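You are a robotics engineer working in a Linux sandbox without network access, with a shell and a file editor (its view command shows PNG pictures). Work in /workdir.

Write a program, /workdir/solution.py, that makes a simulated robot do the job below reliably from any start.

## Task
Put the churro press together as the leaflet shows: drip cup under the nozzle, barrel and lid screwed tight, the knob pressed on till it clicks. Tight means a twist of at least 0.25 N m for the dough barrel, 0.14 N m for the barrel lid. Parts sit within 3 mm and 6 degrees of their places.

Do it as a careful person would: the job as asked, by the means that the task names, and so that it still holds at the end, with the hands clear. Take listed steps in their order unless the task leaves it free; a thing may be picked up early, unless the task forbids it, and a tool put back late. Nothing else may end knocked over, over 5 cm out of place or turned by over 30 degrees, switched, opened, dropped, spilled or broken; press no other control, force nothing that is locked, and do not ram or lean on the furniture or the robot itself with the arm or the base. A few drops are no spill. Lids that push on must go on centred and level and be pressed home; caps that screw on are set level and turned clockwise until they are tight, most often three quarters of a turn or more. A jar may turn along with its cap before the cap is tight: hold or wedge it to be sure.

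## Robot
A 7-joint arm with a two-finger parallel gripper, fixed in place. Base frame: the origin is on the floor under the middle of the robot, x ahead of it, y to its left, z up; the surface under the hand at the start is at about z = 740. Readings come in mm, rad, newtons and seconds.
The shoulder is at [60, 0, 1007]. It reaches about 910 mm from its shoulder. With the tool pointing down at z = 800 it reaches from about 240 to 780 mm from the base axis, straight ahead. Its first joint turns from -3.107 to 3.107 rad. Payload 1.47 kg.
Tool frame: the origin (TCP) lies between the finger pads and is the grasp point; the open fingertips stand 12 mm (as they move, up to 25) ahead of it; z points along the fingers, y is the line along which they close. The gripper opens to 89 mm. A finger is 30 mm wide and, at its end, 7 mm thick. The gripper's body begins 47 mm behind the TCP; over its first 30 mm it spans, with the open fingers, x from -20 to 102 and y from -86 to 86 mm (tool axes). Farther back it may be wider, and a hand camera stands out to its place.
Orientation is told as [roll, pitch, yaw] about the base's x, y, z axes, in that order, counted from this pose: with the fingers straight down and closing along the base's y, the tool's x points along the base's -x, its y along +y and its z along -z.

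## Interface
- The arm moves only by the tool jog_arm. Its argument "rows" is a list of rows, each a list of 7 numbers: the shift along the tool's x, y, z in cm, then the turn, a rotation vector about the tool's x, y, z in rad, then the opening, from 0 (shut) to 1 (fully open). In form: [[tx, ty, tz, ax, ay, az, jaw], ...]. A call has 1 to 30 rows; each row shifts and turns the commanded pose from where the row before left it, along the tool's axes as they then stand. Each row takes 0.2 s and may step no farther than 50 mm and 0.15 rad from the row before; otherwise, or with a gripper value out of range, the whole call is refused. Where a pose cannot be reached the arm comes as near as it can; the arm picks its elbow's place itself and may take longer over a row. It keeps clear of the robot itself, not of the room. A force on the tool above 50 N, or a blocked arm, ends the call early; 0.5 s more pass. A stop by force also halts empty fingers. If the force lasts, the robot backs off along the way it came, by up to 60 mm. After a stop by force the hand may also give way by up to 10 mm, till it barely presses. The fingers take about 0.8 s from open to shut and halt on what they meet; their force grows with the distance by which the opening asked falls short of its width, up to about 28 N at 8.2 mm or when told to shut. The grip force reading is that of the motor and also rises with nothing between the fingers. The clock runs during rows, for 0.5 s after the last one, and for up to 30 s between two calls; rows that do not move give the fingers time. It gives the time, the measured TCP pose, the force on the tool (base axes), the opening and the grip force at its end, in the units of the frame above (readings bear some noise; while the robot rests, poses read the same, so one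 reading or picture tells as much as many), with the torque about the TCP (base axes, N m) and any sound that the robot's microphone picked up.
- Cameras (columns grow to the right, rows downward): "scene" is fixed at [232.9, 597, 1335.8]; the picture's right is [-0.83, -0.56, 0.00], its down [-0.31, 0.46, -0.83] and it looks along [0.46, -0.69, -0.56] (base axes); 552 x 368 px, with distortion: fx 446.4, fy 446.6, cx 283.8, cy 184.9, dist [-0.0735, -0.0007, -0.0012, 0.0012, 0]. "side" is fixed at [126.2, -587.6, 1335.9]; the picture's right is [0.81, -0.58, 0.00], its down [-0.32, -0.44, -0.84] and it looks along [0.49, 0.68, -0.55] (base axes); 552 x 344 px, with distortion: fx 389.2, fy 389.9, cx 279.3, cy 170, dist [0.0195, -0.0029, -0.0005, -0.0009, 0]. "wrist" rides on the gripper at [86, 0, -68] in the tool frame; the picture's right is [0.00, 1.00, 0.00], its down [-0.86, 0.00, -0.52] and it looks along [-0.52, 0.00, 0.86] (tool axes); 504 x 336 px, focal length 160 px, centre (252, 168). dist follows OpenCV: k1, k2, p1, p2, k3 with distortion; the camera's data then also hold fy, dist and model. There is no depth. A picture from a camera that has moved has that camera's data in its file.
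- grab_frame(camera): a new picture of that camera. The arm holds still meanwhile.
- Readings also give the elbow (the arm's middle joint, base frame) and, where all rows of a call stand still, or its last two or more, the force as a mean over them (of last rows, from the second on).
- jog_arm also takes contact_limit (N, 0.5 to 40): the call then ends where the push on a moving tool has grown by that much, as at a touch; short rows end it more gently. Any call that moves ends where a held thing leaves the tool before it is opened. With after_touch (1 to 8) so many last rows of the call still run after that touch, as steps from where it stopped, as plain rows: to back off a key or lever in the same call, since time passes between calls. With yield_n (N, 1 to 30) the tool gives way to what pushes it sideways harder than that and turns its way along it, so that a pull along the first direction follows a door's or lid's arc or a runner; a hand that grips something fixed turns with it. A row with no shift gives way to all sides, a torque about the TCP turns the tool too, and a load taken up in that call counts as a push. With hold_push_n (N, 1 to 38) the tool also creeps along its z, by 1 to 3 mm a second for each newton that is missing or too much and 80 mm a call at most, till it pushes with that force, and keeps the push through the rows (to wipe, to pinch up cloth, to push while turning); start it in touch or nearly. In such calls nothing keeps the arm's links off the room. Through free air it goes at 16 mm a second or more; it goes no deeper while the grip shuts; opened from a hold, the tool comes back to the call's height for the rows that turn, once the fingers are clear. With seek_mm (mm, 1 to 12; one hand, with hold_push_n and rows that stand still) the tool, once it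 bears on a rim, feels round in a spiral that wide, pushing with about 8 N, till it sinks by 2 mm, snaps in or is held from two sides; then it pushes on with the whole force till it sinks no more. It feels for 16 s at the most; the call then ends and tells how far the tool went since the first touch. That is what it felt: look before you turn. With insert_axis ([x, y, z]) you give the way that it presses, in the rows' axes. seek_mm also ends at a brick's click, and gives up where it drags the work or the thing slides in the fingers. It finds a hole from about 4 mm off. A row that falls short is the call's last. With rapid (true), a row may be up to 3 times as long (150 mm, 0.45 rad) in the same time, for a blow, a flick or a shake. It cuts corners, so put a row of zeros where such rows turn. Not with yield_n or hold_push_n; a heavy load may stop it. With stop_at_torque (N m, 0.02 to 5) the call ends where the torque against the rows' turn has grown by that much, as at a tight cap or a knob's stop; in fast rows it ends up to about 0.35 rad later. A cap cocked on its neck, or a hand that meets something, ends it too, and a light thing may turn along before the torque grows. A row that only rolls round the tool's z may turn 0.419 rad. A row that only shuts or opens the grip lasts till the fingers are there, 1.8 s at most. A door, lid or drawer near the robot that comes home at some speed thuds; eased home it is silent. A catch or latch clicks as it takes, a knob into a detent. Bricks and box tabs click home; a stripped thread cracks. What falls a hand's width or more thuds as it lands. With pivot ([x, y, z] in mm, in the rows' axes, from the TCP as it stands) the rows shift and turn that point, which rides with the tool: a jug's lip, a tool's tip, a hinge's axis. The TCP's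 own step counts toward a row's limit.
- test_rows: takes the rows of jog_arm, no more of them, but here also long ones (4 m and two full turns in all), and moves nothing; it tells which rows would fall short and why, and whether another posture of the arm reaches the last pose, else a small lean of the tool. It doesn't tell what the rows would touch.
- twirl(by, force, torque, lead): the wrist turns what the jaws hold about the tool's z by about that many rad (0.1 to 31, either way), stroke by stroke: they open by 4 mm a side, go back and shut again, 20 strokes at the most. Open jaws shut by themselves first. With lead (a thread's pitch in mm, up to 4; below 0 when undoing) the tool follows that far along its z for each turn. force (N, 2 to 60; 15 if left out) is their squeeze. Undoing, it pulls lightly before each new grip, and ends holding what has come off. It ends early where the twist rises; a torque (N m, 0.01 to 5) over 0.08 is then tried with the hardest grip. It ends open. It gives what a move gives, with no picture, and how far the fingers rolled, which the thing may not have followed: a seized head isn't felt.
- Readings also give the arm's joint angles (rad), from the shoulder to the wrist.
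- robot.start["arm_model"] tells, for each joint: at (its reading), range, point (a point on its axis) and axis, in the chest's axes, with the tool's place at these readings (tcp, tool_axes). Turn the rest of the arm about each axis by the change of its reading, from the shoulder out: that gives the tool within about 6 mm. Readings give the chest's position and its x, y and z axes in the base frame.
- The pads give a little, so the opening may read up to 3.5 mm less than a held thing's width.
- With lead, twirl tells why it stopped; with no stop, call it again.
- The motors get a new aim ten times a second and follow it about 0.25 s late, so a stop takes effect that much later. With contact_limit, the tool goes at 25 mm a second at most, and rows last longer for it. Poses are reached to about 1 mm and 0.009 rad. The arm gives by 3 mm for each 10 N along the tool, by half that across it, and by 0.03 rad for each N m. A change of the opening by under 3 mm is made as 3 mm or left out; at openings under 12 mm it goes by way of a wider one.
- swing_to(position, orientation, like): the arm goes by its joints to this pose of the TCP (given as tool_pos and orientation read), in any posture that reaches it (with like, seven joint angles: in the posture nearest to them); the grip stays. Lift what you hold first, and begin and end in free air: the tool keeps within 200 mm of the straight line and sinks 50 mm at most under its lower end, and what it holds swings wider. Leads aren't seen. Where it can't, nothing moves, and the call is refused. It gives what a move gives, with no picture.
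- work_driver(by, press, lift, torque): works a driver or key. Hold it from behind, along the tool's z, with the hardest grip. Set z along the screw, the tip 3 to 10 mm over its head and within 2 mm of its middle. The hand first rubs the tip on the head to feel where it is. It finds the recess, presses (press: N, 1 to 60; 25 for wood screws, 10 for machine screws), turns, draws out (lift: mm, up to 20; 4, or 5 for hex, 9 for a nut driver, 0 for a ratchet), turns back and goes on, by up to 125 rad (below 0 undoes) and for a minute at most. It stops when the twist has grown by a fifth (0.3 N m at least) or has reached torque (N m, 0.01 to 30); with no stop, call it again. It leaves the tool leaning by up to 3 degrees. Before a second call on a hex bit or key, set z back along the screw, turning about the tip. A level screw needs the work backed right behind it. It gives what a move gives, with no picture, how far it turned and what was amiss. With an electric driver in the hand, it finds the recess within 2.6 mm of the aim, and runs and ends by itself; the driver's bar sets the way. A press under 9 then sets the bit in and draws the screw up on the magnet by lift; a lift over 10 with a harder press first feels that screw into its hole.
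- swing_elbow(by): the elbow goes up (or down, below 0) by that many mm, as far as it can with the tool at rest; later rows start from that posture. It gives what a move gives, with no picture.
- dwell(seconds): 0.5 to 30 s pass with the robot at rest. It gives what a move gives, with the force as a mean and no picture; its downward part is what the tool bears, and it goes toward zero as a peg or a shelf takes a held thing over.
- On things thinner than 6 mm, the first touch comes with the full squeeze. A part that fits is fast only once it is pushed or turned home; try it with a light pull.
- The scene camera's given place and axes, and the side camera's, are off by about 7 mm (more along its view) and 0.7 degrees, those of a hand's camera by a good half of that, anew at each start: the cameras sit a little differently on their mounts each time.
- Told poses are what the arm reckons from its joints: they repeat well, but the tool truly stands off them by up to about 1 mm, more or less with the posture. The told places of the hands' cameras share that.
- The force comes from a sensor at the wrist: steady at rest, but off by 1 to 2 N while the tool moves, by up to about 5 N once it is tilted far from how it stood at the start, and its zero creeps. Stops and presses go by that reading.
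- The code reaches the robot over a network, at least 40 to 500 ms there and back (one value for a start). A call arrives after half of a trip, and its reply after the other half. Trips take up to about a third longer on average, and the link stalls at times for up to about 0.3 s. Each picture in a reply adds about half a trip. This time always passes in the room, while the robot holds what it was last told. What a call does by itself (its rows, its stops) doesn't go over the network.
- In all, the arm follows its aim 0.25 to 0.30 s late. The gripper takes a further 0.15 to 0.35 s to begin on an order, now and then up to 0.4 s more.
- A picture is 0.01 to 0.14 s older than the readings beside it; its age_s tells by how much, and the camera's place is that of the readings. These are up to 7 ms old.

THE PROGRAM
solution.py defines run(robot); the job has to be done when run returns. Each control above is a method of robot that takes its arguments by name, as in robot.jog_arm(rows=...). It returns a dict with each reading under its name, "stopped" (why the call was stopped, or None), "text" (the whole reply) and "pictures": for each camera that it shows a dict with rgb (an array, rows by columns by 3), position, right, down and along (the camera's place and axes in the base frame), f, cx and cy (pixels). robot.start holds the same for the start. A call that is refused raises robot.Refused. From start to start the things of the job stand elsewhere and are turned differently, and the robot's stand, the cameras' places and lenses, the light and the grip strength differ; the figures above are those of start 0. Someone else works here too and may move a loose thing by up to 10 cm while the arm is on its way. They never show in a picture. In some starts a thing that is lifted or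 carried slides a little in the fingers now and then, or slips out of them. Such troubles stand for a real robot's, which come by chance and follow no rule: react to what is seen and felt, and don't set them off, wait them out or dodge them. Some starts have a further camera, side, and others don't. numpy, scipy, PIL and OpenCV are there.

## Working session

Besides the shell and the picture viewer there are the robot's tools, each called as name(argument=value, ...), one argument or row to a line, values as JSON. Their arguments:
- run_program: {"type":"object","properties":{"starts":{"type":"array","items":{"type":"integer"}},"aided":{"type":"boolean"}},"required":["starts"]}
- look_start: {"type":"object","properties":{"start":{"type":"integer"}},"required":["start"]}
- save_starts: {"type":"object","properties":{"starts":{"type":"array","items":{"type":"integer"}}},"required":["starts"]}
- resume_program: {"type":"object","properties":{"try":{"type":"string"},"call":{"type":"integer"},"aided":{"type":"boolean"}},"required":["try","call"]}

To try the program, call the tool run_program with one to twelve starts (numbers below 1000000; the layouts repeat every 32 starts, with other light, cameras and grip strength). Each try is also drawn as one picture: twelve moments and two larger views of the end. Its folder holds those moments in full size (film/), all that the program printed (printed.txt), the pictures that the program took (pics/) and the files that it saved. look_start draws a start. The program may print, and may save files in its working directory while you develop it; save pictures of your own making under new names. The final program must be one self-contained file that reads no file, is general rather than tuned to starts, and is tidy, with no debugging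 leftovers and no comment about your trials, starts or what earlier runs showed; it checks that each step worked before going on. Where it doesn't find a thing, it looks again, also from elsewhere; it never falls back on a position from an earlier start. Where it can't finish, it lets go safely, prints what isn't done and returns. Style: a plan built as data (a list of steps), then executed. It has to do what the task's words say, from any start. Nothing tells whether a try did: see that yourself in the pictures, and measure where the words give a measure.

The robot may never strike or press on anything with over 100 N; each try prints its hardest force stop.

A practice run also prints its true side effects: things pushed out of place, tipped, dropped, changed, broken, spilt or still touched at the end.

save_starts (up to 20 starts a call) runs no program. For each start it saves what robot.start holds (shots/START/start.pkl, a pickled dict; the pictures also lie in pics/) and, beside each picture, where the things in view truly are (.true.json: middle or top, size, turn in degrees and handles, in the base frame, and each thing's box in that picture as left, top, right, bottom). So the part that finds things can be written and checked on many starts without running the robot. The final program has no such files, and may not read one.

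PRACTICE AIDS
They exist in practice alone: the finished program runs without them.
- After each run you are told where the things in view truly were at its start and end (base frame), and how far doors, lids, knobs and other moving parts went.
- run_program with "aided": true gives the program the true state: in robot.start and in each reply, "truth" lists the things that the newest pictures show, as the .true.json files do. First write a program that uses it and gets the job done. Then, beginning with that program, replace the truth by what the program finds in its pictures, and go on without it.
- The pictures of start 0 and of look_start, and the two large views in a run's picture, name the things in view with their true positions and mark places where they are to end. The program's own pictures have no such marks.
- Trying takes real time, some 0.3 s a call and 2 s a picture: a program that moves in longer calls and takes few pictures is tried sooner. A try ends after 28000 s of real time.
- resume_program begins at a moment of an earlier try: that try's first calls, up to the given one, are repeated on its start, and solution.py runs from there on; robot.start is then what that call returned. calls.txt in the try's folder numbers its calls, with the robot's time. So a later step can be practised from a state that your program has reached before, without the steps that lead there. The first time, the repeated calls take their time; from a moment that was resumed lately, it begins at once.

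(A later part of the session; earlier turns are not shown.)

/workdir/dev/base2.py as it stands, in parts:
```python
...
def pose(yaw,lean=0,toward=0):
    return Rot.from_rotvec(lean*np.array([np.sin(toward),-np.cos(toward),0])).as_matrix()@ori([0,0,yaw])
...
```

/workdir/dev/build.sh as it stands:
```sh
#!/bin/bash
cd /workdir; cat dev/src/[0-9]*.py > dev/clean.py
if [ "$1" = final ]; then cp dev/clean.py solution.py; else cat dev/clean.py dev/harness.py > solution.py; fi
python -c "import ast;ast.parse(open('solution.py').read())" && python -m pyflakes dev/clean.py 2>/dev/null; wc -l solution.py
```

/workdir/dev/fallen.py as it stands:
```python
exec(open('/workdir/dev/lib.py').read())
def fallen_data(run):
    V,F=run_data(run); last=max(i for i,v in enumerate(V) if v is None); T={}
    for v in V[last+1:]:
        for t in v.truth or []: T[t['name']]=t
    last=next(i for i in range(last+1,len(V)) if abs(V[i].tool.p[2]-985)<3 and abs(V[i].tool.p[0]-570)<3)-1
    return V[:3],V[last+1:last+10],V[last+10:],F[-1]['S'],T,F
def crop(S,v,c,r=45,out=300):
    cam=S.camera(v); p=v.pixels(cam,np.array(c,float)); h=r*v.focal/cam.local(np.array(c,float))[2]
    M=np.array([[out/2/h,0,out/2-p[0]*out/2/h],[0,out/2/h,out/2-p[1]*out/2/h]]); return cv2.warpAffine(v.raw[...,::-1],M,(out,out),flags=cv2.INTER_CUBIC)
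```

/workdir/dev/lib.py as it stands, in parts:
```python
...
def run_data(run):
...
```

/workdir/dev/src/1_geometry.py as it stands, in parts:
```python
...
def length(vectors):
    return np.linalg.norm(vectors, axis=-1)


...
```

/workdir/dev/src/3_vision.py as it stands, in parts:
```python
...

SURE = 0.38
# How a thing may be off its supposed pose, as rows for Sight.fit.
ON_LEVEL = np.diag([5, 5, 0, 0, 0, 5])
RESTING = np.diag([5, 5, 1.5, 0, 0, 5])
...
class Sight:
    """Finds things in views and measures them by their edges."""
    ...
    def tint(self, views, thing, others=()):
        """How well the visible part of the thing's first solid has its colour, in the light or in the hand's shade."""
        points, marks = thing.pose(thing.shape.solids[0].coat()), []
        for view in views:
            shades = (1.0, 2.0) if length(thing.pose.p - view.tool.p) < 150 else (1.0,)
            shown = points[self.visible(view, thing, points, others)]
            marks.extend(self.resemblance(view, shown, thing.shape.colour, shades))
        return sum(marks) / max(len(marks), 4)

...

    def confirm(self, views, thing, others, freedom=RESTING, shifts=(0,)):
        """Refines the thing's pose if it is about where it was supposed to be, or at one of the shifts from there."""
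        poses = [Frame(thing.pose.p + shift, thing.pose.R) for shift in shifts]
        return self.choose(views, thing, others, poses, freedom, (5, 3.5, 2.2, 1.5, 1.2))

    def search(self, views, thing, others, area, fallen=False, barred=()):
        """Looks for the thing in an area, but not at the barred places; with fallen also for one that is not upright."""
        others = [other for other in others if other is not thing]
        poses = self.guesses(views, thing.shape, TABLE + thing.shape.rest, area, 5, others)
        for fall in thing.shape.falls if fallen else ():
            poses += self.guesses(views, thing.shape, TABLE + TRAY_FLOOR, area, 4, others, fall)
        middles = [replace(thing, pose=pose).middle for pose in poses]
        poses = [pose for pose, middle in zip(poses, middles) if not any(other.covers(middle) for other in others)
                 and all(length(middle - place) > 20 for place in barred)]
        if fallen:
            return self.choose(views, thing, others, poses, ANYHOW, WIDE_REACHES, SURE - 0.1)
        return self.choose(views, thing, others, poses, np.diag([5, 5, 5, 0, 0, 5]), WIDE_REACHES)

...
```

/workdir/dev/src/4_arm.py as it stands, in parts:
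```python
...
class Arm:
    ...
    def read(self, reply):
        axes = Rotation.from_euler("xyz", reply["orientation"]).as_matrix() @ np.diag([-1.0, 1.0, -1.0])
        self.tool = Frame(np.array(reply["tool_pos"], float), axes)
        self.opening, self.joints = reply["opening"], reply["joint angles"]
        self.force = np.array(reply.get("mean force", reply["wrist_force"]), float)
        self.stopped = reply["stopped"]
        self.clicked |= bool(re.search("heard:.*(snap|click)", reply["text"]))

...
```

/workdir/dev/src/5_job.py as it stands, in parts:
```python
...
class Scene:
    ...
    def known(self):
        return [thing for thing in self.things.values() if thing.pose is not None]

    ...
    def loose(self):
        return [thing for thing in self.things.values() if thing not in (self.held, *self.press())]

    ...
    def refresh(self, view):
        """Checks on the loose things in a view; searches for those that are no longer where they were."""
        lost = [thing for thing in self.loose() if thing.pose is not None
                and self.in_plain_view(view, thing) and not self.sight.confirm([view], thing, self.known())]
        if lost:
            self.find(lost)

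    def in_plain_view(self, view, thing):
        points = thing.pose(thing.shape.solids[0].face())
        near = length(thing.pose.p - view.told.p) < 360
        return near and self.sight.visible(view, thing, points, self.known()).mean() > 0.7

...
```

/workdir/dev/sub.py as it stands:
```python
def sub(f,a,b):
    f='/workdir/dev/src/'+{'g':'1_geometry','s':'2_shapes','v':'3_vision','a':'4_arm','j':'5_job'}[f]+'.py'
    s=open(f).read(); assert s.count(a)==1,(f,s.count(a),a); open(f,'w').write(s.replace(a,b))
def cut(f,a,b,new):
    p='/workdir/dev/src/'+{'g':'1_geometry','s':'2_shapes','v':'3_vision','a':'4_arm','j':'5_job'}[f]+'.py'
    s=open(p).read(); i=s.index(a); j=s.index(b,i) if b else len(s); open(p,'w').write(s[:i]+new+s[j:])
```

run_program(
  starts=[0,3,5,8],
  aided=true,
)

```text
start 0: the program ran to its end; ended at 268 s after 146 calls; force stops 0; side effects: none; picture: runs/042_start0/film.png
truly, at the start (base frame, mm): press stand middle [635.0, -30.0, 787.0], turned -90.0 degrees; drip cup middle [570.0, -225.0, 753.0], turned -90.0 degrees; star nozzle middle [585.0, 255.0, 753.0], turned -90.0 degrees; sealing ring middle [585.0, 168.0, 755.0], turned -90.0 degrees; plunger middle [705.0, 165.0, 827.0], turned -90.0 degrees; cross handle middle [660.0, -270.0, 753.0], turned -90.0 degrees; dough barrel middle [705.0, 250.0, 799.0], turned -90.0 degrees; barrel lid middle [570.0, -312.0, 753.0], turned -90.0 degrees; top knob middle [727.0, -270.0, 756.0], turned -90.0 degrees; grey spares tray middle [645.0, -270.0, 746.0], turned -90.0 degrees
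truly, at the end (base frame, mm): press stand middle [635.0, -30.0, 787.0], turned -90.0 degrees; drip cup middle [570.0, -225.0, 753.0], turned -90.0 degrees; star nozzle middle [586.0, 254.0, 753.0], turned -143.0 degrees; sealing ring middle [585.0, 168.0, 755.0], turned -90.0 degrees; plunger middle [705.0, 164.0, 827.0], turned -90.0 degrees; cross handle middle [660.0, -270.0, 753.0], turned -90.0 degrees; dough barrel middle [705.0, 249.0, 799.0], turned -93.0 degrees; barrel lid middle [570.0, -312.0, 753.0], turned -90.0 degrees; top knob middle [726.0, -270.0, 756.0], turned -73.0 degrees; grey parts tray middle [645.0, 210.0, 746.0], turned -90.0 degrees; churro press leaflet middle [915.0, -4.0, 873.0], turned -90.0 degrees
nozzle h90 call 22 fell [555.0, 276.0, 753.0] 0 -> 0 held err[-0.8 -0.3 -0.7] 24 calls
knob h90 call 68 fell [744.0, -246.0, 756.0] 0 -> 0 held err[-0.4 -0.1  0.3] 28 calls
barrel h125 call 117 fell [722.0, 262.0, 799.0] 0 -> 0 held err[-0.2  0.3 -0.2] 25 calls
calls 146 pics 46 cpu 66

start 3: the program ran to its end; ended at 256 s after 135 calls; force stops 0; side effects: none; picture: runs/042_start3/film.png
truly, at the start (base frame, mm): press stand middle [668.0, -113.0, 787.0], turned -1.0 degrees; drip cup middle [570.0, -325.0, 753.0], turned -90.0 degrees; star nozzle middle [584.0, 153.0, 753.0], turned -87.0 degrees; sealing ring middle [589.0, 66.0, 755.0], turned -87.0 degrees; plunger middle [709.0, 70.0, 827.0], turned -87.0 degrees; cross handle middle [660.0, -370.0, 753.0], turned -90.0 degrees; dough barrel middle [704.0, 155.0, 799.0], turned -87.0 degrees; barrel lid middle [570.0, -412.0, 753.0], turned -90.0 degrees; top knob middle [727.0, -370.0, 756.0], turned -90.0 degrees; grey parts tray middle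 [646.0, 112.0, 746.0], turned -87.0 degrees
truly, at the end (base frame, mm): press stand middle [668.0, -113.0, 787.0], turned -1.0 degrees; drip cup middle [568.0, -324.0, 753.0], turned -89.0 degrees; star nozzle middle [584.0, 153.0, 753.0], turned -87.0 degrees; sealing ring middle [589.0, 66.0, 755.0], turned -87.0 degrees; plunger middle [709.0, 70.0, 827.0], turned -91.0 degrees; cross handle middle [660.0, -370.0, 753.0], turned -90.0 degrees; dough barrel middle [704.0, 155.0, 799.0], turned -87.0 degrees; barrel lid middle [570.0, -412.0, 753.0], turned -90.0 degrees; top knob middle [710.0, -442.0, 756.0], turned -89.0 degrees; grey parts tray middle [646.0, 112.0, 746.0], turned -87.0 degrees; churro press leaflet middle [909.0, -67.0, 873.0], turned -88.0 degrees
knob setup the fingers did not close on the top knob
cup h86 call 59 fell [520.0, -296.0, 762.0] 0 -> 0 held err[ 1.2 -0.3  1.6] 25 calls
plunger h128 call 105 fell [746.0, 75.0, 827.0] 0 -> 0 held err[-0.  -0.8 -0.1] 25 calls
calls 135 pics 43 cpu 69

start 5: the program ran to its end; ended at 377 s after 177 calls; force stops 0; side effects: none; picture: runs/042_start5/film.png
truly, at the start (base frame, mm): press stand middle [636.0, 70.0, 787.0], turned -90.0 degrees; drip cup middle [570.0, -125.0, 753.0], turned -90.0 degrees; star nozzle middle [565.0, 349.0, 753.0], turned -84.0 degrees; sealing ring middle [574.0, 262.0, 755.0], turned -84.0 degrees; plunger middle [694.0, 272.0, 827.0], turned -84.0 degrees; cross handle middle [660.0, -170.0, 753.0], turned -90.0 degrees; dough barrel middle [685.0, 356.0, 799.0], turned -84.0 degrees; barrel lid middle [570.0, -212.0, 753.0], turned -90.0 degrees; top knob middle [727.0, -170.0, 756.0], turned -90.0 degrees; grey parts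 tray middle [629.0, 310.0, 746.0], turned -84.0 degrees
truly, at the end (base frame, mm): press stand middle [636.0, 70.0, 787.0], turned -90.0 degrees; drip cup middle [569.0, -126.0, 753.0], turned -92.0 degrees; star nozzle middle [565.0, 349.0, 753.0], turned -84.0 degrees; sealing ring middle [574.0, 262.0, 755.0], turned -84.0 degrees; plunger middle [693.0, 272.0, 827.0], turned -79.0 degrees; cross handle middle [666.0, -170.0, 753.0], turned -97.0 degrees; dough barrel middle [685.0, 356.0, 799.0], turned -84.0 degrees; barrel lid middle [570.0, -212.0, 753.0], turned -90.0 degrees; top knob middle [726.0, -169.0, 756.0], turned -83.0 degrees; grey parts tray middle [629.0, 310.0, 746.0], turned -84.0 degrees; churro press leaflet middle [898.0, 93.0, 873.0], turned -91.0 degrees
knob h111 call 26 fell [634.0, -140.0, 756.0] 180 -> 180 held err[ 0.7 -0.1  4.6] 46 calls
cup h94 call 102 fell [569.0, -125.0, 753.0] 0 -> 0 held err[-0.4  0.8 -0.4] 25 calls
plunger h109 call 148 fell [725.0, 285.0, 827.0] 0 -> 0 held err[ 0.4 -0.3 -0.1] 25 calls
calls 177 pics 55 cpu 74

start 8: the program ran to its end; ended at 422 s after 204 calls; force stops 0; side effects: none; picture: runs/042_start8/film.png
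truly, at the start (base frame, mm): press stand middle [636.0, -80.0, 787.0], turned -90.0 degrees; drip cup middle [570.0, -275.0, 753.0], turned -90.0 degrees; star nozzle middle [585.0, 205.0, 753.0], turned -90.0 degrees; sealing ring middle [585.0, 118.0, 755.0], turned -90.0 degrees; plunger middle [705.0, 115.0, 827.0], turned -90.0 degrees; cross handle middle [660.0, -320.0, 753.0], turned -90.0 degrees; dough barrel middle [705.0, 200.0, 799.0], turned -90.0 degrees; barrel lid middle [570.0, -362.0, 753.0], turned -90.0 degrees; top knob middle [727.0, -320.0, 756.0], turned -90.0 degrees; grey spares tray middle [645.0, -320.0, 746.0], turned -90.0 degrees
truly, at the end (base frame, mm): press stand middle [636.0, -80.0, 787.0], turned -90.0 degrees; drip cup middle [569.0, -275.0, 753.0], turned -90.0 degrees; star nozzle middle [585.0, 205.0, 753.0], turned -90.0 degrees; sealing ring middle [585.0, 118.0, 755.0], turned -90.0 degrees; plunger middle [705.0, 114.0, 827.0], turned -35.0 degrees; cross handle middle [660.0, -321.0, 753.0], turned -90.0 degrees; dough barrel middle [705.0, 200.0, 799.0], turned -90.0 degrees; barrel lid middle [570.0, -363.0, 753.0], turned -90.0 degrees; top knob middle [626.0, -258.0, 756.0], turned -37.0 degrees; grey parts tray middle [645.0, 160.0, 746.0], turned -90.0 degrees; churro press leaflet middle [900.0, -70.0, 873.0], turned -92.0 degrees
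   the fingers did not close on the top knob
   the fingers did not close on the top knob
knob h138 call 22 fell [598.0, -237.0, 757.0] 146 -> 134 NOT HELD  32 calls
cup h108 call 78 fell [569.0, -275.0, 753.0] 0 -> 0 held err[-0.6  0.1 -0. ] 26 calls
plunger h104 call 124 fell [578.0, 9.0, 761.0] 93 -> 0 held err[-0.6 -0.3 -0.3] 74 calls
calls 204 pics 62 cpu 76
```

```bash
cd /workdir; grep -A40 '@@@@ knob' runs/042_start3/log.txt | cut -c1-200 | head -28; for r in 5 8; do grep -v '^#' runs/042_start$r/log.txt | grep -A48 '@@@@ knob' | grep -v 'press\|confirm [^t]' | cut -c1-200 | tail -n +5| head -32; done
```

```text
@@@@ knob
== pick top knob
== take top knob
#8 jog_14  t29.9 [698.2, -359.2, 983.9] [-0.002, 0.239, 3.028] F[0.3, 0.2, 0.4] o88.8 g0.0  
#9 jog_2  t31.5 [710.6, -364.8, 944.7] [-0.002, 0.243, 3.037] F[0.0, 0.1, 0.1] o48.1 g0.1  
#10 PIC 3
     confirm drip cup ok 0.79/0.60 [ 570.7 -326.   746.5] y0.0 tilt0.0 d[ 0.7 -0.8  0.1] err[ 0.7 -1.   2.5] true[570.0, -325.0, 753.0] y-90 tilt0
     confirm cross handle FAILED 0.87/0.05 [ 659.8 -370.7  745.4] y-89.7 tilt0.0 d[0. 0. 0.] err[-0.2 -0.7  1.4] true[660.0, -370.0, 753.0] y-90 tilt0
     confirm top knob FAILED 0.35/0.79 [ 726.8 -370.8  745.5] y0.0 tilt0.0 d[0. 0. 0.] err[-0.2 -0.8  1.7] true[727.0, -370.0, 756.0] y-90 tilt0
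== find 
#11 jog_2  t32.9 [700.9, -358.4, 985.4] [-0.002, 0.243, 3.037] F[0.0, 0.1, -0.2] o48.1 g0.1  
#12 jog_6  t34.8 [569.3, -189.5, 984.7] [0.009, 0.337, -3.14] F[0.3, 0.3, -0.1] o48.1 g0.1  
#13 jog_2  t36.4 [570.4, -190.3, 984.9] [-0.002, 0.341, 3.14] F[0.2, 0.0, -0.1] o88.8 g0.1  
#14 PIC 4
#15 jog_6  t38.4 [569.2, 1.2, 985.4] [-0.002, 0.341, 3.142] F[0.3, 0.1, -0.1] o88.8 g0.0  
#16 PIC 5
#17 jog_6  t40.6 [569.8, 189.4, 985.2] [-0.002, 0.341, 3.14] F[0.2, -0.2, 0.0] o88.8 g0.0  
#18 PIC 6
     search cross handle ok 0.86/0.55 0.46/0.32 0.49/0.40 0.43/0.02 0.36/0.05 0.42/0.43 [ 660.3 -371.2  744.9] y-90.1 tilt3.0  err[-0.2 -1.2  0.9] true[660.0, -370.0, 753.0] y-90 tilt0
     search top knob ok 0.91/0.59 0.91/0.59 0.19/0.39 0.51/0.58 0.50/0.54 [ 727.1 -371.8  744.7] y0.0 tilt1.0  err[ 0.1 -1.6  0.8] true[727.0, -370.0, 756.0] y-90 tilt0
== examine top knob
#19 jog_17  t61.0 [659.5, -309.4, 985.8] [0.0, 0.002, 1.335] F[0.2, 0.2, 0.1] o88.8 g0.0  
#20 jog_5  t62.6 [689.7, -325.1, 836.4] [0.0, 0.002, 1.335] F[0.3, 0.2, -0.1] o88.8 g0.1  
#21 PIC 7
#22 jog_12  t65.8 [680.5, -346.1, 838.0] [-0.005, -0.002, 2.632] F[0.3, 0.0, -0.1] o88.8 g0.0  
#23 PIC 8
#24 jog_12  t69.1 [668.2, -364.9, 838.0] [0.0, -0.002, -2.349] F[0.5, 0.3, 0.1] o88.8 g0.0  
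#25 PIC 9
     confirm top knob ok 0.61/0.86 [ 726.9 -169.7  743.8] y0.0 tilt0.0 d[ 0.3 -0.  -0.2] err[-0.1  0.3 -0. ] true[727.0, -170.0, 756.0] y-90 tilt0
     confirm top knob ok 0.76/0.84 0.75/0.84 0.22/0.88 0.17/0.84 0.18/0.86 0.24/0.63 [ 726.5 -169.   769.6] y-2.8 tilt0.1 d[-0.   0.1  0.4] err[ 0.5 -0.   0.7] true[726.0, -169.0, 781.0] y-90 tilt0
== recover top knob
     confirm top knob FAILED 0.02/0.00 0.01/0.00 0.17/0.00 0.17/0.32 0.21/0.19 0.02/0.00 [ 596.2 -139.   859.3] y-2.9 tilt30.1 d[0. 0. 0.] err[-31.7   0.7 113.8] true[634.0, -140.0, 756.0] y-83 tilt18
== measure_stand 
== pick top knob
== find 
     search top knob ok 0.71/0.31 0.46/0.39 0.46/0.36 [ 633.6 -140.3  746.3] y-0.0 tilt1.9  err[-0.7 -0.6  2.4] true[634.0, -140.0, 756.0] y-83 tilt180
== examine top knob
     study top knob ok 0.51/0.78 [ 636.  -140.8  746.5] y-132.7 tilt10.8 d[ 2.4 -0.6  0.2] err[-0.   0.2  2.4] true[634.0, -140.0, 756.0] y-83 tilt180
== turn_up top knob
== take top knob
     confirm top knob ok 0.56/0.33 [ 636.6 -141.1  745.9] y-132.7 tilt10.8 d[ 0.6 -0.2 -0.6] err[ 0.6 -0.   1.8] true[634.0, -140.0, 756.0] y-83 tilt180
     confirm top knob ok 0.58/0.32 0.55/0.31 0.29/0.29 0.17/0.30 0.20/0.30 0.37/0.46 [ 636.5 -140.7  771.4] y-132.8 tilt10.2 d[-0.2  0.   0.4] err[0.7 0.4 2.4] true[634.0, -140.0, 781.0] y-83 tilt180
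== put_down 
     confirm top knob ok 0.43/0.36 0.42/0.36 0.31/0.36 0.32/0.29 0.37/0.22 0.34/0.28 [ 429.2 -199.9  804.1] y-133.2 tilt0.8 d[-0.1  0.   0.1] err[0.3 0.1 2.3] true[429.0, -200.0, 814.0] y-84 tilt170
== let_go 
== examine top knob
     study top knob ok 0.61/0.54 [ 427.6 -198.1  742.1] y-50.9 tilt4.1 d[-2.1  1.  -0.5] err[-0.2  0.1  2.2] true[427.0, -198.0, 752.0] y-83 tilt180
== take top knob
     confirm top knob ok 0.45/0.71 [ 426.9 -198.   742.8] y-50.9 tilt0.0 d[ 0.1 -0.1  0.8] err[-0.1 -0.   3. ] true[427.0, -198.0, 752.0] y-83 tilt180
     confirm top knob ok 0.57/0.81 0.56/0.81 0.34/0.82 0.22/0.76 0.20/0.70 0.46/0.76 [ 427.4 -197.9  768.2] y-28.4 tilt0.1 d[-0.  -0.  -0.3] err[0.4 0.1 4.4] true[427.0, -198.0, 776.0] y-83 tilt180
== let_go 
@@@@ cup
== pick drip cup
== take drip cup
     confirm top knob ok 0.48/0.40 [ 724.4 -168.4  747.9] y-28.4 tilt0.3 d[-1.7  0.6 -0.1] err[-1.5  0.6  4.1] true[726.0, -169.0, 756.0] y-83 tilt180
== find 
     search cross handle ok 0.80/0.75 0.43/0.48 0.41/0.52 0.33/0.01 0.30/0.01 0.50/0.59 [ 668.4 -170.2  744.4] y83.4 tilt8.3  err[ 1.1 -0.1  0.3] true[666.0, -170.0, 753.0] y-97 tilt0
== recover drip cup
== measure_stand 
== pick drip cup
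     confirm top knob ok 0.58/0.93 [ 725.8 -319.5  742.5] y-0.0 tilt0.0 d[-1.3  0.2  0.8] err[-1.2  0.5 -1.4] true[727.0, -320.0, 756.0] y-90 tilt0
     confirm top knob ok 0.59/0.78 0.65/0.84 0.66/0.84 0.22/0.85 0.17/0.86 0.41/0.69 [ 726.4 -319.2  767.9] y-2.7 tilt0.2 d[ 0.  -0.1 -0.8] err[-0.7  0.8 -1. ] true[727.0, -320.0, 781.0] y-90 tilt0
== recover top knob
     confirm top knob FAILED 0.02/0.00 0.08/0.01 0.08/0.05 0.08/0.02 0.11/0.02 0.04/0.00 [ 618.5 -272.9  882.2] y-2.8 tilt22.2 d[0. 0. 0.] err[ 25.1 -36.1 136.5] true[598.0, -237.0, 757.0] y156 tilt14
== measure_stand 
== pick top knob
== find 
     search top knob ok 0.48/0.60 0.53/0.59 0.49/0.64 0.32/0.57 0.39/0.56 0.49/0.33 [ 597.  -237.6  746.5] y0.0 tilt1.4  err[-1.2 -0.8  1.6] true[598.0, -237.0, 757.0] y156 tilt146
== examine top knob
     study top knob ok 0.45/0.70 [ 602.9 -246.6  753.9] y136.3 tilt77.1 d[ 5.9 -9.1  7.4] err[-1.2  0.5 -0.4] true[598.0, -237.0, 757.0] y156 tilt146
== turn_up top knob
== take top knob
     confirm top knob ok 0.43/0.76 [ 605.  -245.7  754.1] y136.3 tilt77.1 d[2.1 0.9 0.1] err[ 0.9  1.4 -0.2] true[598.0, -237.0, 757.0] y156 tilt146
!!!! SETBACK the fingers did not close on the top knob
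== recover top knob
== measure_stand 
== pick top knob
== turn_up top knob
== take top knob
     confirm top knob ok 0.42/0.49 [ 607.5 -246.6  754.8] y136.6 tilt77.1 d[ 2.4 -1.   0. ] err[-7.7  1.5  0.5] true[609.0, -238.0, 757.0] y152 tilt146
!!!! SETBACK the fingers did not close on the top knob
@@@@ cup
== pick drip cup
== take drip cup
     confirm top knob FAILED 0.26/0.21 [ 607.6 -246.6  754.8] y136.8 tilt77.1 d[0. 0. 0.] err[-24.6  21.4   1.5] true[626.0, -258.0, 756.0] y-37 tilt78
== find 
     search top knob ok 0.57/0.50 0.51/0.53 0.38/0.41 0.45/0.52 0.43/0.54 0.32/0.48 [ 626.6 -258.3  745.8] y-0.0 tilt2.8  err[ 0.3 -0.8  1.9] true[626.0, -258.0, 756.0] y-37 tilt78
== recover drip cup
== measure_stand 
== pick drip cup
== find 
     search drip cup ok 0.76/0.68 0.46/0.38 0.52/0.70 0.50/0.58 [ 568.9 -275.   743.7] y-0.1 tilt1.7  err[ 0.1  0.2 -0.3] true[569.0, -275.0, 753.0] y-90 tilt0
```

```bash
cd /workdir; grep -A75 '@@@@ knob' runs/042_start3/log.txt | cut -c1-200 | tail -n +29 | grep -v '^#' | head -14;  grep -B3 -A9 'FAILED' runs/038_start15/log.txt | grep -v '^#' | cut -c1-200 | head -40; cat > dev/t.py <<'E'
exec(open('/workdir/dev/fallen.py').read())
V,F=run_data('042_start3')
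f=[f for f in F if f['k']==3]
ims=[cv2.resize(V[3].raw[...,::-1],None,fx=2,fy=2,interpolation=cv2.INTER_CUBIC)]
S=f[0]['S']
cr=[crop(S,V[k],(727,-370,756),28,224) for k in (3,7,8,9,10,11)]
im=np.hstack([ims[0],np.vstack(cr[:3]),np.vstack(cr[3:])]); cv2.imwrite('dev/a.png',im)
E
python dev/t.py
```

```text
     study top knob ok 0.55/0.82 [ 727.5 -370.6  746.1] y90.3 tilt0.0 d[0.4 1.2 1.4] err[ 0.5 -0.6  2.2] true[727.0, -370.0, 756.0] y-90 tilt0
== take top knob
     confirm top knob ok 0.55/0.80 [ 727.8 -371.2  746.3] y90.3 tilt0.0 d[ 0.3 -0.6  0.2] err[0.8 0.8 2.4] true[727.0, -372.0, 756.0] y-90 tilt0
!!!! SETBACK the fingers did not close on the top knob
== recover top knob
== measure_stand 
@@@@ cup
== pick drip cup
== take drip cup
     confirm drip cup ok 0.89/0.40 [ 570.4 -326.1  746.6] y0.0 tilt0.0 d[-0.3 -0.1  0.1] err[ 0.4 -1.1  2.6] true[570.0, -325.0, 753.0] y-90 tilt0
     confirm barrel lid ok 0.80/0.87 [ 570.1 -412.5  746.4] y0.0 tilt0.0 d[ 0.2 -0.9 -0.6] err[ 0.1 -0.5  2.9] true[570.0, -412.0, 753.0] y-90 tilt0
     confirm cross handle ok 0.89/0.49 [ 661.  -370.7  743.6] y-90.0 tilt3.0 d[ 0.8  0.6 -1.3] err[ 0.6 -0.6 -0.4] true[660.0, -370.0, 753.0] y-90 tilt0
     confirm top knob FAILED 0.00/0.10 [ 726.6 -371.5  744. ] y90.3 tilt0.0 d[0. 0. 0.] err[16.6 70.5  0.1] true[710.0, -442.0, 756.0] y-89 tilt0
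== find 
     confirm press ok 0.51/0.59 [652.7 -30.6 739.7] y-179.9 tilt0.0 d[-0.3  0.1 -0.3] err[-0.3 -0.6 -0.3] true[635.0, -30.0, 787.0] y-90 tilt0
     confirm plunger FAILED 0.37/0.26 [652.3 -30.2 824. ] y-3.0 tilt0.0 d[0. 0. 0.] err[-0.7 -0.2  0. ] true[653.0, -30.0, 907.0] y-107 tilt0
     confirm press ok 0.43/0.53 [653.4 -31.  739.1] y-179.9 tilt0.0 d[ 0.7 -0.4 -0.9] err[ 0.4 -1.1 -0.9] true[635.0, -30.0, 787.0] y-90 tilt0
     confirm plunger ok 0.49/0.47 0.40/0.23 0.33/0.22 0.34/0.08 0.31/0.07 0.31/0.19 [652.5 -30.5 823.4] y-3.0 tilt0.2 d[ 0.2 -0.2 -0.6] err[-0.2 -0.3 -0.6] true[653.0, -30.0, 907.0] y-107 tilt0
== present barrel lid
== pick barrel lid
== take barrel lid
--
     confirm cross handle FAILED 0.72/0.08 [ 655.3 -273.2  744. ] y-89.0 tilt0.0 d[0. 0. 0.] err[-0.7 -0.2 -0. ] true[656.0, -273.0, 753.0] y-89 tilt0
     confirm top knob ok 0.48/0.64 [ 721.2 -273.1  745.6] y-0.0 tilt0.0 d[-0.4  0.3 -0.2] err[-1.8 -1.1  1.8] true[723.0, -272.0, 756.0] y-89 tilt0
== find 
--
     confirm top knob FAILED 0.32/0.74 [ 721.9 -272.8  745.4] y-0.0 tilt0.0 d[0. 0. 0.] err[-1.1 -0.8  1.6] true[723.0, -272.0, 756.0] y-89 tilt0
== find 
```

View /workdir/dev/a.png

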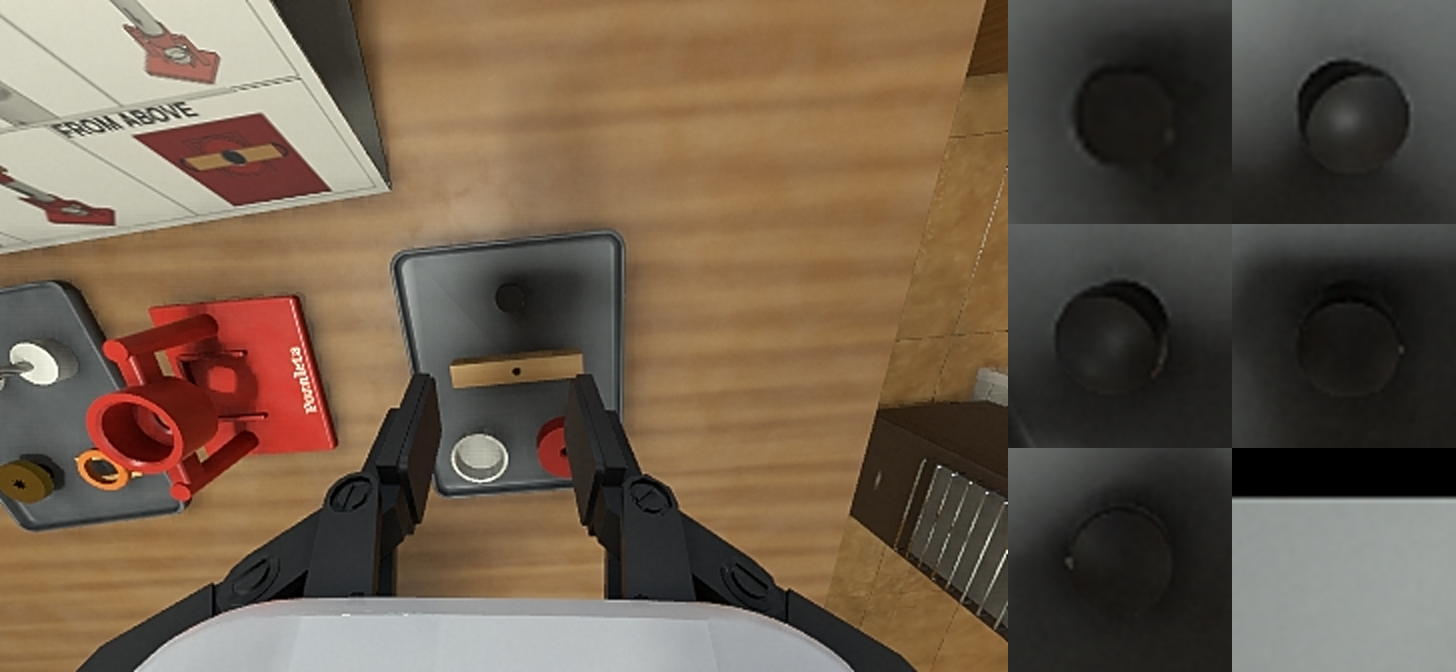

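```bash
cd /workdir; cat > dev/ed.py <<'E'
exec(open('/workdir/dev/sub.py').read())
sub('v','if length(thing.pose.p - view.tool.p) < 150 else','if length(thing.pose.p - view.tool.p) < 230 else')
sub('v','''    def confirm(self, views, thing, others, freedom=RESTING, shifts=(0,)):''','''    def confirm(self, views, thing, others, freedom=RESTING, shifts=(0,), sure=SURE):''')
sub('v','(5, 3.5, 2.2, 1.5, 1.2))','(5, 3.5, 2.2, 1.5, 1.2), sure)')
sub('v','''SURE = 0.38
''','''SURE, LIKELY = 0.38, 0.28   # levels of Sight.merit
''')
sub('v','WIDE_REACHES, SURE - 0.1)','WIDE_REACHES, LIKELY)')
sub('j','''        lost = [thing for thing in self.loose() if thing.pose is not None
                and self.in_plain_view(view, thing) and not self.sight.confirm([view], thing, self.known())]''','''        lost = [thing for thing in self.loose() if thing.pose is not None and self.in_plain_view(view, thing)
                and not self.sight.confirm([view], thing, self.known(), sure=LIKELY)]''')
E
python dev/ed.py; dev/build.sh
```

```text
1901 solution.py
```

run_program(
  starts=[16,17,18,19,20,21,22,23],
  aided=true,
)

```text
start 16: the program ran to its end; ended at 584 s after 264 calls; force stops 0; side effects: none; picture: runs/043_start16/film.png
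truly, at the start (base frame, mm): press stand middle [635.0, -30.0, 787.0], turned -90.0 degrees; drip cup middle [570.0, -225.0, 753.0], turned -90.0 degrees; star nozzle middle [581.0, 253.0, 753.0], turned -88.0 degrees; sealing ring middle [584.0, 166.0, 755.0], turned -88.0 degrees; plunger middle [704.0, 167.0, 827.0], turned -88.0 degrees; cross handle middle [660.0, -270.0, 753.0], turned -90.0 degrees; dough barrel middle [701.0, 252.0, 799.0], turned -88.0 degrees; barrel lid middle [570.0, -312.0, 753.0], turned -90.0 degrees; top knob middle [727.0, -270.0, 756.0], turned -90.0 degrees; grey spares tray middle [645.0, -270.0, 746.0], turned -90.0 degrees
truly, at the end (base frame, mm): press stand middle [636.0, -30.0, 787.0], turned -90.0 degrees; drip cup middle [652.0, -31.0, 763.0], turned -82.0 degrees; star nozzle middle [654.0, -30.0, 809.0], turned 175.0 degrees; sealing ring middle [654.0, -30.0, 821.0], turned 176.0 degrees; plunger middle [653.0, -30.0, 907.0], turned -105.0 degrees; cross handle middle [654.0, -30.0, 973.0], turned -89.0 degrees; dough barrel middle [653.0, -30.0, 879.0], turned -135.0 degrees; barrel lid middle [653.0, -30.0, 933.0], turned -36.0 degrees; top knob middle [653.0, -30.0, 994.0], turned -94.0 degrees; grey parts tray middle [642.0, 210.0, 746.0], turned -88.0 degrees; grey spares tray middle [645.0, -270.0, 746.0], turned -90.0 degrees
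While trying to lay the sealing ring on the nozzle: the sealing ring did not come up with the hand
calls 264 pics 67 cpu 47

start 17: the program ran to its end; ended at 594 s after 264 calls; force stops 0; side effects: none; picture: runs/043_start17/film.png
truly, at the start (base frame, mm): press stand middle [675.0, 16.0, 787.0], turned -19.0 degrees; drip cup middle [570.0, -175.0, 753.0], turned -90.0 degrees; star nozzle middle [585.0, 305.0, 753.0], turned -90.0 degrees; sealing ring middle [585.0, 218.0, 755.0], turned -90.0 degrees; plunger middle [705.0, 215.0, 827.0], turned -90.0 degrees; cross handle middle [660.0, -220.0, 753.0], turned -90.0 degrees; dough barrel middle [705.0, 300.0, 799.0], turned -90.0 degrees; barrel lid middle [570.0, -262.0, 753.0], turned -90.0 degrees; top knob middle [727.0, -220.0, 756.0], turned -90.0 degrees; grey spares tray middle [645.0, -220.0, 746.0], turned -90.0 degrees
truly, at the end (base frame, mm): press stand middle [675.0, 16.0, 787.0], turned -19.0 degrees; drip cup middle [681.0, 32.0, 763.0], turned -167.0 degrees; star nozzle middle [682.0, 33.0, 809.0], turned -174.0 degrees; sealing ring middle [682.0, 33.0, 821.0], turned -178.0 degrees; plunger middle [681.0, 33.0, 907.0], turned -105.0 degrees; cross handle middle [680.0, 33.0, 973.0], turned -20.0 degrees; dough barrel middle [681.0, 33.0, 879.0], turned -83.0 degrees; barrel lid middle [681.0, 33.0, 933.0], turned -48.0 degrees; top knob middle [681.0, 33.0, 994.0], turned -79.0 degrees; grey spares tray middle [645.0, -220.0, 746.0], turned -90.0 degrees; grey parts tray middle [645.0, 260.0, 746.0], turned -90.0 degrees
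While trying to screw the barrel lid tight: the arm was stopped: stopped in row 4: the held thing left the tool; the commanded pose is now the measured one
calls 264 pics 65 cpu 57

start 18: the program ran to its end; ended at 488 s after 232 calls; force stops 0; side effects: none; picture: runs/043_start18/film.png
truly, at the start (base frame, mm): press stand middle [680.0, 80.0, 787.0], turned 66.0 degrees; drip cup middle [570.0, -125.0, 753.0], turned -90.0 degrees; star nozzle middle [574.0, 355.0, 753.0], turned -89.0 degrees; sealing ring middle [575.0, 268.0, 755.0], turned -89.0 degrees; plunger middle [695.0, 267.0, 827.0], turned -89.0 degrees; cross handle middle [660.0, -170.0, 753.0], turned -90.0 degrees; dough barrel middle [694.0, 352.0, 799.0], turned -89.0 degrees; barrel lid middle [570.0, -212.0, 753.0], turned -90.0 degrees; top knob middle [727.0, -170.0, 756.0], turned -90.0 degrees; grey spares tray middle [645.0, -170.0, 746.0], turned -90.0 degrees
truly, at the end (base frame, mm): press stand middle [680.0, 80.0, 787.0], turned 66.0 degrees; drip cup middle [665.0, 87.0, 763.0], turned -106.0 degrees; star nozzle middle [664.0, 87.0, 809.0], turned -175.0 degrees; sealing ring middle [665.0, 87.0, 821.0], turned -172.0 degrees; plunger middle [663.0, 87.0, 907.0], turned -104.0 degrees; cross handle middle [663.0, 87.0, 973.0], turned 64.0 degrees; dough barrel middle [664.0, 87.0, 879.0], turned -135.0 degrees; barrel lid middle [664.0, 87.0, 933.0], turned -41.0 degrees; top knob middle [663.0, 87.0, 994.0], turned -68.0 degrees; grey spares tray middle [645.0, -170.0, 746.0], turned -90.0 degrees
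calls 232 pics 58 cpu 40

start 19: the program ran to its end; ended at 590 s after 275 calls; force stops 0; side effects: none; picture: runs/043_start19/film.png
truly, at the start (base frame, mm): press stand middle [640.0, -56.0, 787.0], turned -88.0 degrees; drip cup middle [570.0, -225.0, 753.0], turned -90.0 degrees; star nozzle middle [590.0, 248.0, 753.0], turned -89.0 degrees; sealing ring middle [591.0, 161.0, 755.0], turned -89.0 degrees; plunger middle [711.0, 160.0, 827.0], turned -89.0 degrees; cross handle middle [660.0, -270.0, 753.0], turned -90.0 degrees; dough barrel middle [710.0, 245.0, 799.0], turned -89.0 degrees; barrel lid middle [570.0, -312.0, 753.0], turned -90.0 degrees; top knob middle [727.0, -270.0, 756.0], turned -90.0 degrees
truly, at the end (base frame, mm): press stand middle [640.0, -56.0, 787.0], turned -88.0 degrees; drip cup middle [656.0, -55.0, 763.0], turned -116.0 degrees; star nozzle middle [658.0, -55.0, 809.0], turned -175.0 degrees; sealing ring middle [657.0, -55.0, 821.0], turned 174.0 degrees; plunger middle [657.0, -55.0, 907.0], turned -109.0 degrees; cross handle middle [657.0, -55.0, 973.0], turned -88.0 degrees; dough barrel middle [657.0, -55.0, 879.0], turned -104.0 degrees; barrel lid middle [657.0, -55.0, 933.0], turned -38.0 degrees; top knob middle [657.0, -55.0, 994.0], turned -96.0 degrees; grey parts tray middle [651.0, 204.0, 746.0], turned -89.0 degrees; grey spares tray middle [645.0, -270.0, 746.0], turned -90.0 degrees
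While trying to screw the dough barrel tight: the arm was stopped: stopped in row 5: the held thing left the tool; the commanded pose is now the measured one
calls 275 pics 70 cpu 62

start 20: the program ran to its end; ended at 512 s after 244 calls; force stops 0; side effects: none; picture: runs/043_start20/film.png
truly, at the start (base frame, mm): press stand middle [683.0, 75.0, 787.0], turned -72.0 degrees; drip cup middle [573.0, -133.0, 753.0], turned -91.0 degrees; star nozzle middle [585.0, 348.0, 753.0], turned -89.0 degrees; sealing ring middle [587.0, 261.0, 755.0], turned -89.0 degrees; plunger middle [707.0, 261.0, 827.0], turned -89.0 degrees; cross handle middle [662.0, -179.0, 753.0], turned -91.0 degrees; dough barrel middle [705.0, 346.0, 799.0], turned -89.0 degrees; barrel lid middle [572.0, -220.0, 753.0], turned -91.0 degrees; top knob middle [729.0, -180.0, 756.0], turned -91.0 degrees; grey parts tray middle [646.0, 305.0, 746.0], turned -89.0 degrees
truly, at the end (base frame, mm): press stand middle [683.0, 75.0, 787.0], turned -72.0 degrees; drip cup middle [699.0, 81.0, 763.0], turned -87.0 degrees; star nozzle middle [700.0, 81.0, 809.0], turned -172.0 degrees; sealing ring middle [699.0, 81.0, 821.0], turned -173.0 degrees; plunger middle [701.0, 81.0, 907.0], turned -103.0 degrees; cross handle middle [700.0, 81.0, 973.0], turned -73.0 degrees; dough barrel middle [700.0, 81.0, 879.0], turned -144.0 degrees; barrel lid middle [700.0, 81.0, 933.0], turned -46.0 degrees; top knob middle [701.0, 81.0, 994.0], turned -78.0 degrees; grey spares tray middle [647.0, -179.0, 746.0], turned -91.0 degrees
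calls 244 pics 57 cpu 38

start 21: the program ran to its end; ended at 525 s after 257 calls; force stops 0; side effects: none; picture: runs/043_start21/film.png
truly, at the start (base frame, mm): press stand middle [715.0, 61.0, 787.0], turned 96.0 degrees; drip cup middle [570.0, -125.0, 753.0], turned -90.0 degrees; star nozzle middle [583.0, 360.0, 753.0], turned -90.0 degrees; sealing ring middle [583.0, 273.0, 755.0], turned -90.0 degrees; plunger middle [703.0, 270.0, 827.0], turned -90.0 degrees; cross handle middle [660.0, -170.0, 753.0], turned -90.0 degrees; dough barrel middle [703.0, 355.0, 799.0], turned -90.0 degrees; barrel lid middle [570.0, -212.0, 753.0], turned -90.0 degrees; top knob middle [727.0, -170.0, 756.0], turned -90.0 degrees; grey parts tray middle [643.0, 315.0, 746.0], turned -90.0 degrees
truly, at the end (base frame, mm): press stand middle [683.0, 58.0, 787.0], turned 96.0 degrees; drip cup middle [667.0, 56.0, 763.0], turned -29.0 degrees; star nozzle middle [665.0, 56.0, 809.0], turned -176.0 degrees; sealing ring middle [666.0, 57.0, 821.0], turned -176.0 degrees; plunger middle [666.0, 56.0, 907.0], turned -108.0 degrees; cross handle middle [667.0, 56.0, 973.0], turned -85.0 degrees; dough barrel middle [666.0, 56.0, 879.0], turned -148.0 degrees; barrel lid middle [666.0, 56.0, 933.0], turned -50.0 degrees; top knob middle [666.0, 56.0, 994.0], turned -81.0 degrees; grey spares tray middle [645.0, -170.0, 746.0], turned -90.0 degrees
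calls 257 pics 62 cpu 41

start 22: the program ran to its end; ended at 536 s after 246 calls; force stops 0; side effects: none; picture: runs/043_start22/film.png
truly, at the start (base frame, mm): press stand middle [687.0, -45.0, 787.0], turned -138.0 degrees; drip cup middle [574.0, -228.0, 753.0], turned -90.0 degrees; star nozzle middle [585.0, 255.0, 753.0], turned -90.0 degrees; sealing ring middle [585.0, 168.0, 755.0], turned -90.0 degrees; plunger middle [705.0, 165.0, 827.0], turned -90.0 degrees; cross handle middle [664.0, -274.0, 753.0], turned -90.0 degrees; dough barrel middle [705.0, 250.0, 799.0], turned -90.0 degrees; barrel lid middle [574.0, -315.0, 753.0], turned -90.0 degrees; top knob middle [731.0, -274.0, 756.0], turned -90.0 degrees; grey spares tray middle [649.0, -274.0, 746.0], turned -90.0 degrees
truly, at the end (base frame, mm): press stand middle [687.0, -45.0, 787.0], turned -138.0 degrees; drip cup middle [698.0, -56.0, 763.0], turned -171.0 degrees; star nozzle middle [699.0, -58.0, 809.0], turned 171.0 degrees; sealing ring middle [698.0, -59.0, 821.0], turned 170.0 degrees; plunger middle [698.0, -58.0, 907.0], turned -109.0 degrees; cross handle middle [698.0, -58.0, 973.0], turned 41.0 degrees; dough barrel middle [698.0, -58.0, 879.0], turned -142.0 degrees; barrel lid middle [698.0, -58.0, 933.0], turned -51.0 degrees; top knob middle [698.0, -58.0, 994.0], turned -93.0 degrees; grey parts tray middle [645.0, 210.0, 746.0], turned -90.0 degrees
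calls 246 pics 57 cpu 40

start 23: the program ran to its end; ended at 574 s after 257 calls; force stops 0; side effects: none; picture: runs/043_start23/film.png
truly, at the start (base frame, mm): press stand middle [712.0, 10.0, 787.0], turned 98.0 degrees; drip cup middle [570.0, -175.0, 753.0], turned -90.0 degrees; star nozzle middle [585.0, 305.0, 753.0], turned -90.0 degrees; sealing ring middle [585.0, 218.0, 755.0], turned -90.0 degrees; plunger middle [705.0, 215.0, 827.0], turned -90.0 degrees; cross handle middle [660.0, -220.0, 753.0], turned -90.0 degrees; dough barrel middle [705.0, 300.0, 799.0], turned -90.0 degrees; barrel lid middle [570.0, -262.0, 753.0], turned -90.0 degrees; top knob middle [727.0, -220.0, 756.0], turned -90.0 degrees; grey spares tray middle [645.0, -220.0, 746.0], turned -90.0 degrees
truly, at the end (base frame, mm): press stand middle [689.0, 8.0, 787.0], turned 98.0 degrees; drip cup middle [672.0, 6.0, 763.0], turned -72.0 degrees; star nozzle middle [671.0, 7.0, 809.0], turned -176.0 degrees; sealing ring middle [673.0, 6.0, 821.0], turned -169.0 degrees; plunger middle [672.0, 6.0, 907.0], turned -108.0 degrees; cross handle middle [673.0, 6.0, 973.0], turned -82.0 degrees; dough barrel middle [672.0, 6.0, 879.0], turned -82.0 degrees; barrel lid middle [672.0, 6.0, 933.0], turned -40.0 degrees; top knob middle [672.0, 6.0, 994.0], turned -83.0 degrees; grey spares tray middle [645.0, -220.0, 746.0], turned -90.0 degrees; grey parts tray middle [645.0, 260.0, 746.0], turned -90.0 degrees
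calls 257 pics 61 cpu 41
```

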